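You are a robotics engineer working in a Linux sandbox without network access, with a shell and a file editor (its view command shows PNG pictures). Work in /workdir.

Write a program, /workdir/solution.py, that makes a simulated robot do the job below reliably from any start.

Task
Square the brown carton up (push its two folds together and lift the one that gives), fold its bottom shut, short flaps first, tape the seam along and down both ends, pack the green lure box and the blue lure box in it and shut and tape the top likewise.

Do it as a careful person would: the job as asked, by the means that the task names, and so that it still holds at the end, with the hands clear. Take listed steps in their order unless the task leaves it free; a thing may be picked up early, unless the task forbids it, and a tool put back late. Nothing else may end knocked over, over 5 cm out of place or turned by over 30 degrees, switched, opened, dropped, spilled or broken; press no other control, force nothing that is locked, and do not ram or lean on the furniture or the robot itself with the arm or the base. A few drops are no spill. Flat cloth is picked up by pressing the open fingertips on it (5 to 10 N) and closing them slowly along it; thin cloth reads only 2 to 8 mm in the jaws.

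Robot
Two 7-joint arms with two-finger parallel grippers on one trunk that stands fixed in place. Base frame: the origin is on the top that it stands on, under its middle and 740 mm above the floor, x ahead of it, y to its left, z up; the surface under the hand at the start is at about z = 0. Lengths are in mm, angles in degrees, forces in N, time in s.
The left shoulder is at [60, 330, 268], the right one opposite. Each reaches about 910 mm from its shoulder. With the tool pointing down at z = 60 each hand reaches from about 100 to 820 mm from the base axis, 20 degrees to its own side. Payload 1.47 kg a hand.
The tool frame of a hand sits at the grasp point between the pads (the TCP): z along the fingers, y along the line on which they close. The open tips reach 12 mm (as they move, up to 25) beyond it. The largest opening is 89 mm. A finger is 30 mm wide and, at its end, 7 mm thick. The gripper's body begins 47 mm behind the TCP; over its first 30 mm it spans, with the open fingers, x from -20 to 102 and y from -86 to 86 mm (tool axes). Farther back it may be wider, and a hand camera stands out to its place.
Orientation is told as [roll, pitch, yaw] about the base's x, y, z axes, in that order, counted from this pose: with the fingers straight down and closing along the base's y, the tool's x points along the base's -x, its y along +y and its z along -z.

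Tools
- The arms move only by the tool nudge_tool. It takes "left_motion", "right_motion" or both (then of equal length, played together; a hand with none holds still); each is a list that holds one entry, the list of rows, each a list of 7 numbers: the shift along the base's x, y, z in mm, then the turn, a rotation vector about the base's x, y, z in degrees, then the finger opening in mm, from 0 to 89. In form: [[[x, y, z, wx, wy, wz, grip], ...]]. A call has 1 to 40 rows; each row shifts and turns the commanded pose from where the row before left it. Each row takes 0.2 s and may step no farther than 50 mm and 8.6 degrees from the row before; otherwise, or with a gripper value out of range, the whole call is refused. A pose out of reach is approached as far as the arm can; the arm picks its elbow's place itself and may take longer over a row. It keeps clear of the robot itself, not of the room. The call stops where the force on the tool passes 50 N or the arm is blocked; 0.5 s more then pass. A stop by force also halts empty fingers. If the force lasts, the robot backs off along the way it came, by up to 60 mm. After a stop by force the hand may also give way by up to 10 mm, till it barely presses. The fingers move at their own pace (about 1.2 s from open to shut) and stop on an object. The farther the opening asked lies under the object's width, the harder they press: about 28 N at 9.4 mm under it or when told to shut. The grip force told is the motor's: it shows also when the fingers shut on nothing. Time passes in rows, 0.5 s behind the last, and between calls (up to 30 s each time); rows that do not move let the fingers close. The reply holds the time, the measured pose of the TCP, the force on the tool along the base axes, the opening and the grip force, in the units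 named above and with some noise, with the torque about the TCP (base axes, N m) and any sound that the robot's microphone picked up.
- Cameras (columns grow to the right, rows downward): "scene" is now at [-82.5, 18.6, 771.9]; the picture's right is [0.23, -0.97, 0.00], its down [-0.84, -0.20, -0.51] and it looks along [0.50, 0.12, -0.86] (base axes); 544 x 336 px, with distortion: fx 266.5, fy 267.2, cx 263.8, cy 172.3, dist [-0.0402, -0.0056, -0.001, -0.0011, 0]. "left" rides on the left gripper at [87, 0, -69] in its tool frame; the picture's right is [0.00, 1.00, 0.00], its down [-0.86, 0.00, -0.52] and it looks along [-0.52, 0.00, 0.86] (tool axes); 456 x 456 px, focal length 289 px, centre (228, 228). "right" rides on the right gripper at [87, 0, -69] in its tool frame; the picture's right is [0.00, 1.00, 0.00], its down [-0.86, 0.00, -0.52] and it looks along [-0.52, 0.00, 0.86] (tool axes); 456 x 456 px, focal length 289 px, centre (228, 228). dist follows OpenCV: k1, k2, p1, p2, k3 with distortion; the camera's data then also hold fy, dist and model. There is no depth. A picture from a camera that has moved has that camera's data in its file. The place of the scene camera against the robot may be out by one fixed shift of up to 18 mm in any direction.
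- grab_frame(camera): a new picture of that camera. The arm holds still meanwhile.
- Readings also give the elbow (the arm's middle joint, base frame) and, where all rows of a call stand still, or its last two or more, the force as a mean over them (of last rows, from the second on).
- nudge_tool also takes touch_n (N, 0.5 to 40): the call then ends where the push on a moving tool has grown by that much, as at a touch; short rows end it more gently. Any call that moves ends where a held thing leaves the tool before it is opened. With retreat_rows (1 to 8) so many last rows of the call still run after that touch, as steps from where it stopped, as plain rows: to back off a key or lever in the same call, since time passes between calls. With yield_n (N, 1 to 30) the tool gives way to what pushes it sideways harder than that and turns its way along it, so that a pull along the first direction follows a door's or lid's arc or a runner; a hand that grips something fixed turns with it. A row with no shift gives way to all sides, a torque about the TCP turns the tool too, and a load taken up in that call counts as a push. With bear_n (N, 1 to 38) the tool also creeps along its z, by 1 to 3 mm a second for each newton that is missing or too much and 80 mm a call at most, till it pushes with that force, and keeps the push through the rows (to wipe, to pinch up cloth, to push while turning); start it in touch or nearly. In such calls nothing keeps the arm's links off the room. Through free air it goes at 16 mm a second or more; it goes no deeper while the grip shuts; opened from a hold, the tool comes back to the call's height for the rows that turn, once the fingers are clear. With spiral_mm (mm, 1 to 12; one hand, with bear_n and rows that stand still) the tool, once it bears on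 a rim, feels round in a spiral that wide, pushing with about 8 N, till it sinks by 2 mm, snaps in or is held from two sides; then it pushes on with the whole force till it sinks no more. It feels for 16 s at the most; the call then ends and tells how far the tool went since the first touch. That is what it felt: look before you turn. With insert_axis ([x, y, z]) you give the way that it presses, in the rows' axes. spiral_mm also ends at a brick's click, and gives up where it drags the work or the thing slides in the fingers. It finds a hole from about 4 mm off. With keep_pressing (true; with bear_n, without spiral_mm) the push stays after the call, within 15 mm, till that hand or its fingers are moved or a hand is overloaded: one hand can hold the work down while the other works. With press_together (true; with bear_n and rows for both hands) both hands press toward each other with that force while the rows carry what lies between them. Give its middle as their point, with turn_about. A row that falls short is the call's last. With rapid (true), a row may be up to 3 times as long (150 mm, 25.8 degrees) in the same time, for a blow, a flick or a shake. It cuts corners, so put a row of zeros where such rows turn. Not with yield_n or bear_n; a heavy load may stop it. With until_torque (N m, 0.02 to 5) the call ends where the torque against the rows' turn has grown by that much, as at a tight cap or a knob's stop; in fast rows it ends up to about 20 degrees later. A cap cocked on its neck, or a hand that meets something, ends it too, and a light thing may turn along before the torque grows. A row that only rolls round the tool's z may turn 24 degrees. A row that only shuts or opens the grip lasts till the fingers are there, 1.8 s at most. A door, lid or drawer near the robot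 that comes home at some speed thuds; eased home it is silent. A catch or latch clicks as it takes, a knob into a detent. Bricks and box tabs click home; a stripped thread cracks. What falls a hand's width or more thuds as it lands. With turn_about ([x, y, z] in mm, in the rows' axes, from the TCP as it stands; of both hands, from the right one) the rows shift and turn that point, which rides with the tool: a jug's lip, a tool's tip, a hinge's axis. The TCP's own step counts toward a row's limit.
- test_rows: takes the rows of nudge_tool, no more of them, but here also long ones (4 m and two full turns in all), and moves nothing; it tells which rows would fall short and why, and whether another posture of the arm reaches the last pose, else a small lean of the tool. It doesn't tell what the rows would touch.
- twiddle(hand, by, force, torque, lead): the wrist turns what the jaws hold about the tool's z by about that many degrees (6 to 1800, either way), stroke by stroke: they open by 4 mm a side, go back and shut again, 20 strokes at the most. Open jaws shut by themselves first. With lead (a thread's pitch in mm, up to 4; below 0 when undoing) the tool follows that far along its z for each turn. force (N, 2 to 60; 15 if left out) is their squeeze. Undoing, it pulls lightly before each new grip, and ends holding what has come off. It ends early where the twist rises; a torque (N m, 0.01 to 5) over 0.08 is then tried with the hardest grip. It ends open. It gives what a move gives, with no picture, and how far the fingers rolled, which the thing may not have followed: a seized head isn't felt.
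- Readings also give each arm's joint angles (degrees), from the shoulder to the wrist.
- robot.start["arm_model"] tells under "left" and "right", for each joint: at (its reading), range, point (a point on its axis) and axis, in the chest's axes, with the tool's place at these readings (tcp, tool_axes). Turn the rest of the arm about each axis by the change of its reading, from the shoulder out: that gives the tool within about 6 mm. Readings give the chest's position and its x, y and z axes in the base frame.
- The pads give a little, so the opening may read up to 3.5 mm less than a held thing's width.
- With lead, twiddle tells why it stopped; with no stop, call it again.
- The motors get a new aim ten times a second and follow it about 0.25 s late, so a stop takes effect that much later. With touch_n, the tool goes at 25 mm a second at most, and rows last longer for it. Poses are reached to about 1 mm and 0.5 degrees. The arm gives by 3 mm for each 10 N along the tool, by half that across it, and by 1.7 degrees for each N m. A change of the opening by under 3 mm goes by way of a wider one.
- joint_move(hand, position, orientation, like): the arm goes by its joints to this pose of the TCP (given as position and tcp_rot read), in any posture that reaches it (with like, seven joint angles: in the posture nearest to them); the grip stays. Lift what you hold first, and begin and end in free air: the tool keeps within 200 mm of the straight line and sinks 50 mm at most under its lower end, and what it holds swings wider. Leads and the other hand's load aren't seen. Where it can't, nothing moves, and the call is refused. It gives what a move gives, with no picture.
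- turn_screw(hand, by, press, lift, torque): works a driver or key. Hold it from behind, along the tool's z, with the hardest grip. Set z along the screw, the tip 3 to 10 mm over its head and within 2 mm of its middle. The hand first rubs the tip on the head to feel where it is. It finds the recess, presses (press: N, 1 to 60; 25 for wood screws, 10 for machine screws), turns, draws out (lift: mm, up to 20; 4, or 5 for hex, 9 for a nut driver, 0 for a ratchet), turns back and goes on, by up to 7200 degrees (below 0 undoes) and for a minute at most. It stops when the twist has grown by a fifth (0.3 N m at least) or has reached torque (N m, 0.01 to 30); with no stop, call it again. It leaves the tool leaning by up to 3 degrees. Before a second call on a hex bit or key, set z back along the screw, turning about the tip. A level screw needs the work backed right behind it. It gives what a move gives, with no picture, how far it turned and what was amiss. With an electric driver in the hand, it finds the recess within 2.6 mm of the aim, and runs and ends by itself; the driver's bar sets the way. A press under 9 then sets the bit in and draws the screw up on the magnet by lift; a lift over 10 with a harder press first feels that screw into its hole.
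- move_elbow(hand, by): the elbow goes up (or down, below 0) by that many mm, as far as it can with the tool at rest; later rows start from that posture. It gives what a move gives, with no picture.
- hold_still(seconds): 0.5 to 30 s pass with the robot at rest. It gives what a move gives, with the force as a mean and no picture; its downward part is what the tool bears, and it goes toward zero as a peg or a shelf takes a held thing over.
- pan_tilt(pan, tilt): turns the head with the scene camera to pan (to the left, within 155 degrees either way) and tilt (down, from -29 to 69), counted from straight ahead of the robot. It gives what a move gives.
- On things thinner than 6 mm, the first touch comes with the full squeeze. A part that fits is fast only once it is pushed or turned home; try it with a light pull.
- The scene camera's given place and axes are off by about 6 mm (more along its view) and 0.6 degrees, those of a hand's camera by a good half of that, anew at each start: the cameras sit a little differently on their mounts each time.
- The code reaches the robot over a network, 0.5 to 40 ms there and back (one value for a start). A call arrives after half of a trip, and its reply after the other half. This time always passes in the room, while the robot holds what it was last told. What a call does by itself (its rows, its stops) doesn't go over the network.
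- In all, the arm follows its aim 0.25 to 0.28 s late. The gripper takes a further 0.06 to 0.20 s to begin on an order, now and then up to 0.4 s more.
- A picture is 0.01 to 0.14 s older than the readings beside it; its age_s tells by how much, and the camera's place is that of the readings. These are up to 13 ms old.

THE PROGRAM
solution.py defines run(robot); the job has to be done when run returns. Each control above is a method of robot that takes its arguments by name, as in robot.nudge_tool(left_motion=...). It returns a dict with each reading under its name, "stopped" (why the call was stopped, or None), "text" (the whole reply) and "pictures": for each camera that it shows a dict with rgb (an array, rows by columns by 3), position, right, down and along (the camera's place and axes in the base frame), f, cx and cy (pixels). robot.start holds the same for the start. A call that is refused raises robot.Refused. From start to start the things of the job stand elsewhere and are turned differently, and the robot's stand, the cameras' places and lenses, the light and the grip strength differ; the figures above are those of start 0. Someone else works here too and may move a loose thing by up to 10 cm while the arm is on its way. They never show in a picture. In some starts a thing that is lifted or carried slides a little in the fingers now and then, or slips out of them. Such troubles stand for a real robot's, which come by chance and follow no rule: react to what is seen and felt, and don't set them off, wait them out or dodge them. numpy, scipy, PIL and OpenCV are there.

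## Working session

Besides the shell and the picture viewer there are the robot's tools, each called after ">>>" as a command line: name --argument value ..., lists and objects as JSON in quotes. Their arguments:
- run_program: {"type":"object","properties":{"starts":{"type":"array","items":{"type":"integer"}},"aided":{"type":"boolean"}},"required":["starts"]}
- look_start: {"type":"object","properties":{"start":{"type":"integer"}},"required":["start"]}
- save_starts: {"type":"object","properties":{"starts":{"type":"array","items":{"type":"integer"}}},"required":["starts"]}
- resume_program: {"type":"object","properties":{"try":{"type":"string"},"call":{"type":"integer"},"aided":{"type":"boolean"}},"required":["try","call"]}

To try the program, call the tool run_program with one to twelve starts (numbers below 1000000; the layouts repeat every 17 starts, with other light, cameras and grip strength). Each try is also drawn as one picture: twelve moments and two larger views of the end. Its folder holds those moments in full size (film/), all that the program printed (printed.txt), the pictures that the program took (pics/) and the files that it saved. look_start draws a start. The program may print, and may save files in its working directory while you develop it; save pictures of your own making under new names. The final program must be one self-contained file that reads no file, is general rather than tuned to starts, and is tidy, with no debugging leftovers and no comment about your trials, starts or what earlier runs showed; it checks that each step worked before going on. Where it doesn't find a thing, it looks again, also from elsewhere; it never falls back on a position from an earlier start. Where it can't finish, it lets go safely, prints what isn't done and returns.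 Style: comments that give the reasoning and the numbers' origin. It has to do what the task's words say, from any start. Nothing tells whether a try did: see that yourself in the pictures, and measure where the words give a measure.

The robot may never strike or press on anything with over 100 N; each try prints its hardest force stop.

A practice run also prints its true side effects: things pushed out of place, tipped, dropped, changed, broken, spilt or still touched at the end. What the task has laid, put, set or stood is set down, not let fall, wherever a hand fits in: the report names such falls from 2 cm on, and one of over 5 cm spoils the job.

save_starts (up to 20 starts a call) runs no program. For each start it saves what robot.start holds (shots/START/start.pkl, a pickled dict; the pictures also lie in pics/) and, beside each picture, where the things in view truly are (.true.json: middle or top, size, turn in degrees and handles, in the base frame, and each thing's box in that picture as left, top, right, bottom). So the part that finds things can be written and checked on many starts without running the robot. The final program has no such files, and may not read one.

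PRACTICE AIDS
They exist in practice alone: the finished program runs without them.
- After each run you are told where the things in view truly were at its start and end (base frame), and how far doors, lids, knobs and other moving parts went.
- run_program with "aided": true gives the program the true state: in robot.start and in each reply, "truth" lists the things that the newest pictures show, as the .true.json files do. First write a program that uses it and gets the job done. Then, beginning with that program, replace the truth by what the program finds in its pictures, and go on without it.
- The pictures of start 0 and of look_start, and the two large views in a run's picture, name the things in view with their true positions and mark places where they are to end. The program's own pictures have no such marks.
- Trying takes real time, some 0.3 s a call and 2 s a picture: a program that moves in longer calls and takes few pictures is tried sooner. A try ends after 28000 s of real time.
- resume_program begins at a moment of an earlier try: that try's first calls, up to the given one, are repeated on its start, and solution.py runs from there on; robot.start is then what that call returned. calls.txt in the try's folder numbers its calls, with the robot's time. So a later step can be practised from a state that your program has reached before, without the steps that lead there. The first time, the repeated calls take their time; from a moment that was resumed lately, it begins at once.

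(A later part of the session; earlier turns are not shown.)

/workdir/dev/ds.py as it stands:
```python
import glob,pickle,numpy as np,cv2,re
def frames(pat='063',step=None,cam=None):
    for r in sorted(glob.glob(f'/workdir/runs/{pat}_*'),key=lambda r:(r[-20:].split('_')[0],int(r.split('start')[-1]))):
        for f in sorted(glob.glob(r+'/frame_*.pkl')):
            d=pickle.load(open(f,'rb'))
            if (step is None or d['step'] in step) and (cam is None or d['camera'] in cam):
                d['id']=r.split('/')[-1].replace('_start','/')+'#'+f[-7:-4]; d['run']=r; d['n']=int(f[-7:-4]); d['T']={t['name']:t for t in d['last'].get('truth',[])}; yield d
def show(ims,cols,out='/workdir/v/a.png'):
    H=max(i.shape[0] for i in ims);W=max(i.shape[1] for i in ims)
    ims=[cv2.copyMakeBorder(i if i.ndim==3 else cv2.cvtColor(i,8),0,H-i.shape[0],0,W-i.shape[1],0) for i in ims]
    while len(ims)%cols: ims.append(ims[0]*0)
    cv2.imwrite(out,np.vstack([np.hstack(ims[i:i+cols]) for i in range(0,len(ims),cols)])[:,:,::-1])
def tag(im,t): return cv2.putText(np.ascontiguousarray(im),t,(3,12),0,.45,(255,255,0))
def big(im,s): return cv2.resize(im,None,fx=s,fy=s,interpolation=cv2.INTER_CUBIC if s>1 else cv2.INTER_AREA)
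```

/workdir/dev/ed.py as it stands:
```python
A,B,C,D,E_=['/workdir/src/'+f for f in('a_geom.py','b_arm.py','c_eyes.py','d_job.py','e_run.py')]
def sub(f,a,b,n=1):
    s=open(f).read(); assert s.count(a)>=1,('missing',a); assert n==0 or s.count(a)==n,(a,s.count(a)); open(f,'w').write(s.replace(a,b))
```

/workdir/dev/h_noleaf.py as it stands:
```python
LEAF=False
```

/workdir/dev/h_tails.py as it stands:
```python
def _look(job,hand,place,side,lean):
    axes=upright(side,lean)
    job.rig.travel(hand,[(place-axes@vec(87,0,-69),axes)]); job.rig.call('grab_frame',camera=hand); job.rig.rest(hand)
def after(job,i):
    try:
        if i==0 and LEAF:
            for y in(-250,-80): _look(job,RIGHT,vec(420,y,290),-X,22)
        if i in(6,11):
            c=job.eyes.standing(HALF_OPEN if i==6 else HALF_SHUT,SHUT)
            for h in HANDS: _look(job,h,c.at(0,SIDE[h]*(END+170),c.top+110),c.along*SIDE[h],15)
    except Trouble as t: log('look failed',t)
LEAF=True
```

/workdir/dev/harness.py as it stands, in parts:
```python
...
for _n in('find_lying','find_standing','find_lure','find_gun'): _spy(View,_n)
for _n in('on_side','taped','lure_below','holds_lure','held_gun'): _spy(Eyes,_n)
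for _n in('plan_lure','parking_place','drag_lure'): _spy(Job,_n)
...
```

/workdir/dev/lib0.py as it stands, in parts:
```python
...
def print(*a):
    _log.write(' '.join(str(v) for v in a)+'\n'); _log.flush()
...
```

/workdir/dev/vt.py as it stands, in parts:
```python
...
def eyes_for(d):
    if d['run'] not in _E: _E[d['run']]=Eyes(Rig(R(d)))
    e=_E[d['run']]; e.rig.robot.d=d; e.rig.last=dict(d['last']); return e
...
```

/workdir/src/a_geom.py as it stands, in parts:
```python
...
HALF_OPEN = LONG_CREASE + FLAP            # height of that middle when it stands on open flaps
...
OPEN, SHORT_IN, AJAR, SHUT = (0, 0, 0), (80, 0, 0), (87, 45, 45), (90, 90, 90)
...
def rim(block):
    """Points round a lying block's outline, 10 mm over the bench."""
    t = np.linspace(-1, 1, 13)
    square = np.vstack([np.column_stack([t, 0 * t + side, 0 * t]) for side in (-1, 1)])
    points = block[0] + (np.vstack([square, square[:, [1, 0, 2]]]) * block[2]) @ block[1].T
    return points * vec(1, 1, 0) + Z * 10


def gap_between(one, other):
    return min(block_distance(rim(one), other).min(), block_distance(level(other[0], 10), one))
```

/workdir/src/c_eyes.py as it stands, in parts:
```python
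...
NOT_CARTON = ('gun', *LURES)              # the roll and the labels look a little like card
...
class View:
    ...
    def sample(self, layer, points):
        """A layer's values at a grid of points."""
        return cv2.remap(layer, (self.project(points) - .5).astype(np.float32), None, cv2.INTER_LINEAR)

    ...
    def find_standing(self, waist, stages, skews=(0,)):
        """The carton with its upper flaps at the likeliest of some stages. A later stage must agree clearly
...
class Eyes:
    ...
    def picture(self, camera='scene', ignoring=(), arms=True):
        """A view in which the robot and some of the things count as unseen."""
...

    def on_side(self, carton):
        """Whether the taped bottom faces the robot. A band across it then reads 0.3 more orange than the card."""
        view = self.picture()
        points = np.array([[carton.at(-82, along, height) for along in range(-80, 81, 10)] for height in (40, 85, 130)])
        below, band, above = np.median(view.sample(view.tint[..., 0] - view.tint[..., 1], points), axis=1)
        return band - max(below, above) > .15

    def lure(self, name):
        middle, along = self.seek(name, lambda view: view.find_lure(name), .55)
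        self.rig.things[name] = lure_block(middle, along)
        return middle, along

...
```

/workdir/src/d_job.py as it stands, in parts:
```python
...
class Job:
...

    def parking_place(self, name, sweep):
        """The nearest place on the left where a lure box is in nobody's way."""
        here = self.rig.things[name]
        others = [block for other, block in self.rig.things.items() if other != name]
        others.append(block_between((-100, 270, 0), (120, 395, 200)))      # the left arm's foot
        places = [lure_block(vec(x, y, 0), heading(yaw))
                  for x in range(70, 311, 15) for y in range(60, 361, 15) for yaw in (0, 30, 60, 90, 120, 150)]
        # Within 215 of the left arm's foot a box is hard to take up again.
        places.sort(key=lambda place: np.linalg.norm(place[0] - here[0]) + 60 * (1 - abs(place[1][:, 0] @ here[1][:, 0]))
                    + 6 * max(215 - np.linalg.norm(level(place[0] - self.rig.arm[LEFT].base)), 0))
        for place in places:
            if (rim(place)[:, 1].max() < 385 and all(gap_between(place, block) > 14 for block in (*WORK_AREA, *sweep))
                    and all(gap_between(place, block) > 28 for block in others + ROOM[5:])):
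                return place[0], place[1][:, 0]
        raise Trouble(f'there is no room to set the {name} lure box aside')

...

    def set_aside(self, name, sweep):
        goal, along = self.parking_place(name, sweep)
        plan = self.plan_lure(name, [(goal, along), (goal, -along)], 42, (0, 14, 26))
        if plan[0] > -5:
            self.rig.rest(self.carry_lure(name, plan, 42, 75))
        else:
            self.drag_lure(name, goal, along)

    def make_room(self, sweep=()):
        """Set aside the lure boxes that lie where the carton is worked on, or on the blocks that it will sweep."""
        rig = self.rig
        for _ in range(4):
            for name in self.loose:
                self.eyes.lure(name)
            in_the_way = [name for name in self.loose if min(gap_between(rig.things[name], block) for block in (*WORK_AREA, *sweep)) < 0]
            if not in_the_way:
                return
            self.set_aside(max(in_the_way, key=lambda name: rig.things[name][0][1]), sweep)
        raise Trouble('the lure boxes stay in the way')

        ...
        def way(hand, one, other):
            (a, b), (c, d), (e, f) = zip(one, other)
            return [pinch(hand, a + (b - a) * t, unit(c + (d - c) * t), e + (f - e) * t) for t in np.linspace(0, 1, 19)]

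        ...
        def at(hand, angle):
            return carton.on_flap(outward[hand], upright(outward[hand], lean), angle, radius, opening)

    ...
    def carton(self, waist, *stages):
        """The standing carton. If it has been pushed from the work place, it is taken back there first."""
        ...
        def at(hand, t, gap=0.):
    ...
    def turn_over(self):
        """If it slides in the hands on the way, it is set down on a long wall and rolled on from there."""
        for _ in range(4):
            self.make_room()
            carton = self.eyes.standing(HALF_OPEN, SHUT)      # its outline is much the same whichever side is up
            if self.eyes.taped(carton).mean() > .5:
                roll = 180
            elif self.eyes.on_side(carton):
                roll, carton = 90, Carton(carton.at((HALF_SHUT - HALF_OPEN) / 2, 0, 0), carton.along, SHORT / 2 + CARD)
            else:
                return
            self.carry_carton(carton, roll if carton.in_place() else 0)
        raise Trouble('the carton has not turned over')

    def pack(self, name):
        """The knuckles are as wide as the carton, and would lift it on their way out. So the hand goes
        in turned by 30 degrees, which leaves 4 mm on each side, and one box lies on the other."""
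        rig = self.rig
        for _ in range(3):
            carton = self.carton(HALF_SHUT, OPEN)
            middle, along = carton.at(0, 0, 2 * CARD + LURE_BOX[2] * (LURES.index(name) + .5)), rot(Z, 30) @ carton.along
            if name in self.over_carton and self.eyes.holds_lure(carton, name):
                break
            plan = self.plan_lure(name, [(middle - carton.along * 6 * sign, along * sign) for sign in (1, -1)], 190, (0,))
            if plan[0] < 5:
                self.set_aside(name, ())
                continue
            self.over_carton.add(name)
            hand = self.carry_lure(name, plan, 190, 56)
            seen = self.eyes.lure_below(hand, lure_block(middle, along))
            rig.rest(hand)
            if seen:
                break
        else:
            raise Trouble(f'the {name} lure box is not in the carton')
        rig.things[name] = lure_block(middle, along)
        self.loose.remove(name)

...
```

View /workdir/v/a.png

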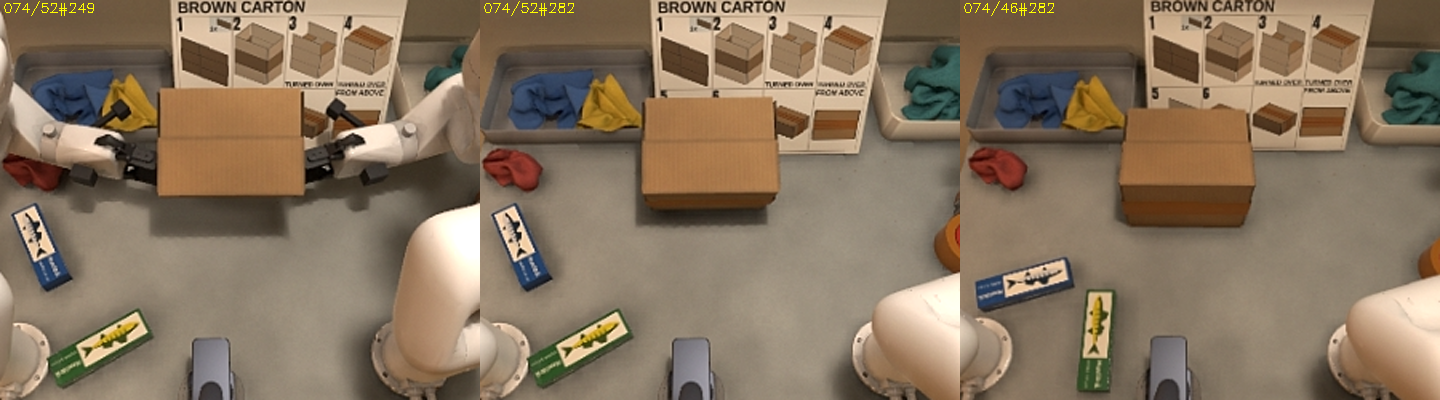

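```bash
cd /workdir/dev; cat > t23.py <<'EOF'
from vt import *
import sys
res={}
for pat in('073','074'):
  last=None
  for d in frames(pat,step=(7,),cam=('scene',)):
    key=(d['run'],round(d['last']['time_s']/3))
    if key==last: continue
    last=key
    if d['last']['left_position'][1]<400: continue
    e=eyes_for(d); e.correction,e.bench=d['cal']; e.rig.things=d['things']
    v=e.picture(ignoring=NOT_CARTON); s,c=v.find_standing(HALF_OPEN,[SHUT])
    if not c: continue
    b=d['T'].get('brown carton')
    kind='side' if not b or b['tilt']<30 else 'up' if b['centre'][2]<60 else 'down'
    red,blue=np.moveaxis(v.tint-e.bench['scene'],2,0); bl=np.median(v.light[np.hypot(red,blue)<.1])
    pts=np.array([[c.at(a,l,c.top) for l in range(-80,81,10)] for a in range(-60,61,10)])
    L=np.median(v.sample(v.light,pts),axis=1)
    near=np.median(v.sample(v.light,np.array([[c.at(-82,l,h) for l in range(-80,81,10)] for h in (40,130)])))
    res.setdefault(kind,[]).append((d['id'],L-bl,near-bl))
for k,r in res.items():
    print(k)
    for i,L,n in r[::1 if k!='down' else 5]: print('  ',i,np.round(L*100).astype(int),int(n*100))
EOF
python3 t23.py
```

```text
down
   073/33#257 [-10 -10 -10 -11 -42 -44 -45 -45 -38 -16 -15 -16 -15] -107
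   073/40#253 [-12 -11 -11 -11 -44 -50 -49 -50 -46 -18 -17 -17 -17] -95
   074/37#301 [-12 -11 -11 -13 -45 -47 -48 -48 -40 -18 -17 -17 -17] -100
   074/48#249 [-12 -12 -12 -12 -42 -46 -47 -47 -44 -19 -18 -17 -19] -92
up
   073/33#289 [ -22  -27  -37  -45 -127  -91  -85  -81  -73  -77  -75  -72  -72] -101
   073/34#296 [ -26  -35  -43  -50 -133  -98  -86  -78  -70  -73  -72  -69  -69] -89
   073/35#286 [ -43  -47  -56  -61 -127 -108  -93  -80  -74  -73  -70  -67  -66] -85
   073/36#275 [ -37  -47  -56 -105  -88  -81  -77  -73  -77  -72  -68  -65  -64] -87
   073/39#264 [ -33  -37  -45  -55 -121  -96  -81  -74  -69  -70  -66  -64  -63] -92
   073/41#268 [ -34  -39  -48  -60 -127  -94  -84  -73  -76  -69  -64  -64  -62] -88
   073/42#279 [ -28  -32  -41  -50 -124  -96  -89  -79  -72  -73  -69  -67  -65] -95
   073/43#261 [ -32  -39  -46  -49 -123  -99  -88  -78  -81  -73  -72  -71  -70] -90
   073/44#284 [ -32  -39  -48  -63 -118  -91  -84  -76  -85  -72  -70  -68  -67] -101
   074/37#401 [ -28  -35  -42  -50 -113 -105  -86  -78  -71  -76  -72  -70  -69] -95
   074/38#333 [ -37  -42  -50  -64 -130 -101  -89  -78  -76  -77  -73  -72  -70] -88
   074/45#364 [ -30  -34  -43  -51 -118  -96  -86  -80  -82  -81  -77  -75  -73] -97
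   074/46#339 [ -27  -32  -40  -50  -97 -100  -85  -81  -70  -79  -73  -70  -69] -95
   074/47#386 [ -28  -34  -42  -53 -122  -91  -81  -77  -70  -77  -72  -70  -69] -88
   074/48#361 [ -33  -37  -45  -56 -127  -96  -87  -76  -70  -78  -73  -70  -70] -91
   074/49#307 [ -23  -26  -34  -40  -45 -111  -89  -79  -73  -80  -66  -63  -63] -94
   074/50#297 [ -28  -33  -43  -55 -103 -101  -88  -80  -72  -80  -75  -73  -71] -93
   074/51#388 [ -25  -29  -40  -44 -130  -95  -84  -78  -73  -76  -74  -72  -71] -90
side
   073/40#289 [-19 -20 -19 -18 -19 -19 -20 -23 -22 -24 -24 -24 -24] -88
   074/37#341 [-19 -19 -18 -18 -18 -17 -27 -20 -22 -22 -22 -21 -19] -81
   074/37#369 [-18 -18 -17 -17 -16 -16 -24 -18 -19 -20 -20 -18 -18] -85
   074/38#273 [-19 -20 -18 -19 -19 -18 -27 -22 -23 -24 -24 -24 -23] -72
   074/38#301 [-18 -17 -17 -16 -16 -17 -25 -19 -20 -21 -21 -20 -20] -77
   074/45#307 [-19 -19 -19 -18 -18 -18 -24 -23 -23 -24 -23 -23 -22] -79
   074/45#334 [-18 -18 -18 -17 -17 -17 -22 -20 -20 -20 -21 -20 -19] -88
   074/46#280 [-18 -18 -17 -18 -18 -17 -23 -21 -22 -23 -23 -22 -21] -77
   074/46#308 [-16 -16 -16 -15 -15 -15 -18 -17 -17 -18 -19 -18 -17] -85
   074/47#320 [-17 -17 -16 -16 -17 -16 -21 -18 -20 -20 -20 -19 -18] -75
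   074/47#353 [-16 -16 -15 -15 -15 -14 -19 -15 -17 -17 -18 -17 -16] -81
   074/48#300 [-20 -21 -21 -20 -19 -20 -24 -25 -24 -25 -25 -24 -23] -72
   074/48#330 [-18 -17 -17 -16 -16 -16 -17 -20 -18 -20 -21 -19 -19] -83
   074/51#328 [-17 -17 -17 -17 -17 -17 -23 -19 -22 -21 -24 -21 -23] -76
   074/51#357 [-14 -14 -14 -14 -13 -14 -18 -16 -17 -18 -18 -17 -17] -87
   074/52#280 [-16 -15 -14 -22 -16 -16 -17 -16 -16 -15 -13 -12 -12] -58
```

```bash
cd /workdir/dev; cat > e24.py <<'EOF'
from ed import *
s=open(C).read()
a=s.index('    def on_side(self'); b=s.index('    def lure(self, name)')
s=s[:a]+'''    def wall_up(self, carton):
        """Whether a plain wall faces up: that is evenly lit, while the inside is only half as bright as the rim."""
        view = self.picture()
        points = np.array([[carton.at(ahead, along, carton.top) for along in range(-80, 81, 10)] for ahead in range(-60, 61, 10)])
        return np.ptp(np.median(view.sample(view.light, points), axis=1)) < .35

'''+s[b:]
open(C,'w').write(s)
sub(D,'self.eyes.on_side(carton)','self.eyes.wall_up(carton)')
sub(D,'''    def parking_place(self, name, sweep):
        """The nearest place on the left where a lure box is in nobody's way."""''','''    def parking_place(self, name, sweep, gap):
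        """The nearest place on the left where a lure box is out of the carton's way by some gap."""''')
sub(D,'gap_between(place, block) > 14 for block','gap_between(place, block) > gap for block')
sub(D,'''    def set_aside(self, name, sweep):
        goal, along = self.parking_place(name, sweep)''','''    def set_aside(self, name, sweep=(), gap=14):
        goal, along = self.parking_place(name, sweep, gap)''')
sub(D,'''        for _ in range(4):
            for name in self.loose:''','''        for gap in (14, 14, 22, 30, 30):       # the head camera may see a box nearer than it is
            for name in self.loose:''')
sub(D,'''key=lambda name: rig.things[name][0][1]), sweep)''','''key=lambda name: rig.things[name][0][1]), sweep, gap)''')
sub(D,'self.set_aside(name, ())','self.set_aside(name)')
EOF
PYTHONPATH=. python3 e24.py; sed -i "s/'on_side'/'wall_up'/" harness.py; ./b 0 99 0 h_tails.py h_noleaf.py; for s in 37 47; do grep -B3 -A3 'TROUBLE stopped' ../runs/074_start$s/log.txt | cut -c1-170; done
```

```text
ok
#51 77s nudge R [294  17  36] F[-0.8  0.3 -0.7] w48.8 g26   
#52 78s nudge R [293  17  79] F[-0.5  0.8 -0.5] w42.9 g1   
#53 78s nudge R [265  31  79] F[-3.1  1.8  1.1] w0.0 g23  STOP row 3 (right hand): the held thing left the tool; the commanded  
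TROUBLE stopped in row 3 (right hand): the held thing left the tool; the commanded pose is now the measured one ['fold, across = self.place_flat()', 'self.make_room([flat
#54 78s pic scene blue@[235,241,16]y90t0 brown@[123,-148,2]y-102t0 bw:178.0 green@[291,16,16]y-156t0
#55 81s nudge R [268  28 296] F[ 0.  -0.1  0.7] w0.0 g22   
#56 83s joint R [ 344 -480  344] F[ 0.1  0.7 -0.7] w0.0 g23 q[ 15 -38 -30 126 -17  87  -8]   
#412 748s nudge R [237 259  35] F[ 0.2  0.8 -0.9] w79.5 {'touch_n': 6}  
#413 750s nudge R [237 260  36] F[ 0.   0.5 -0.1] w49.2 g20   
#414 754s nudge R [260 250 224] F[-0.2  0.4 -0.8] w0.0 g16  thud STOP row 7 (right hand): the held thing left the tool; the commanded  
TROUBLE stopped in row 7 (right hand): the held thing left the tool; the commanded pose is now the measured one ["('turn the carton over', self.turn_over), ('pack the gre
#415 754s pic scene bbf:89.3 blue@[114,120,16]y-120t0 brown@[378,-36,45]y-91t89 bw:90.2 fbf:89.9 green@[261,252,16]y180t0 lbf:89.7
#416 754s nudge R [260 249 224] F[-0.5  0.2  0.5] w0.0 g17  STOP row 1 (right hand): the held thing left the tool; the commanded  
#417 756s nudge R [258 250 294] F[ 0.8 -0.3 -0.3] w0.0 g17   
```

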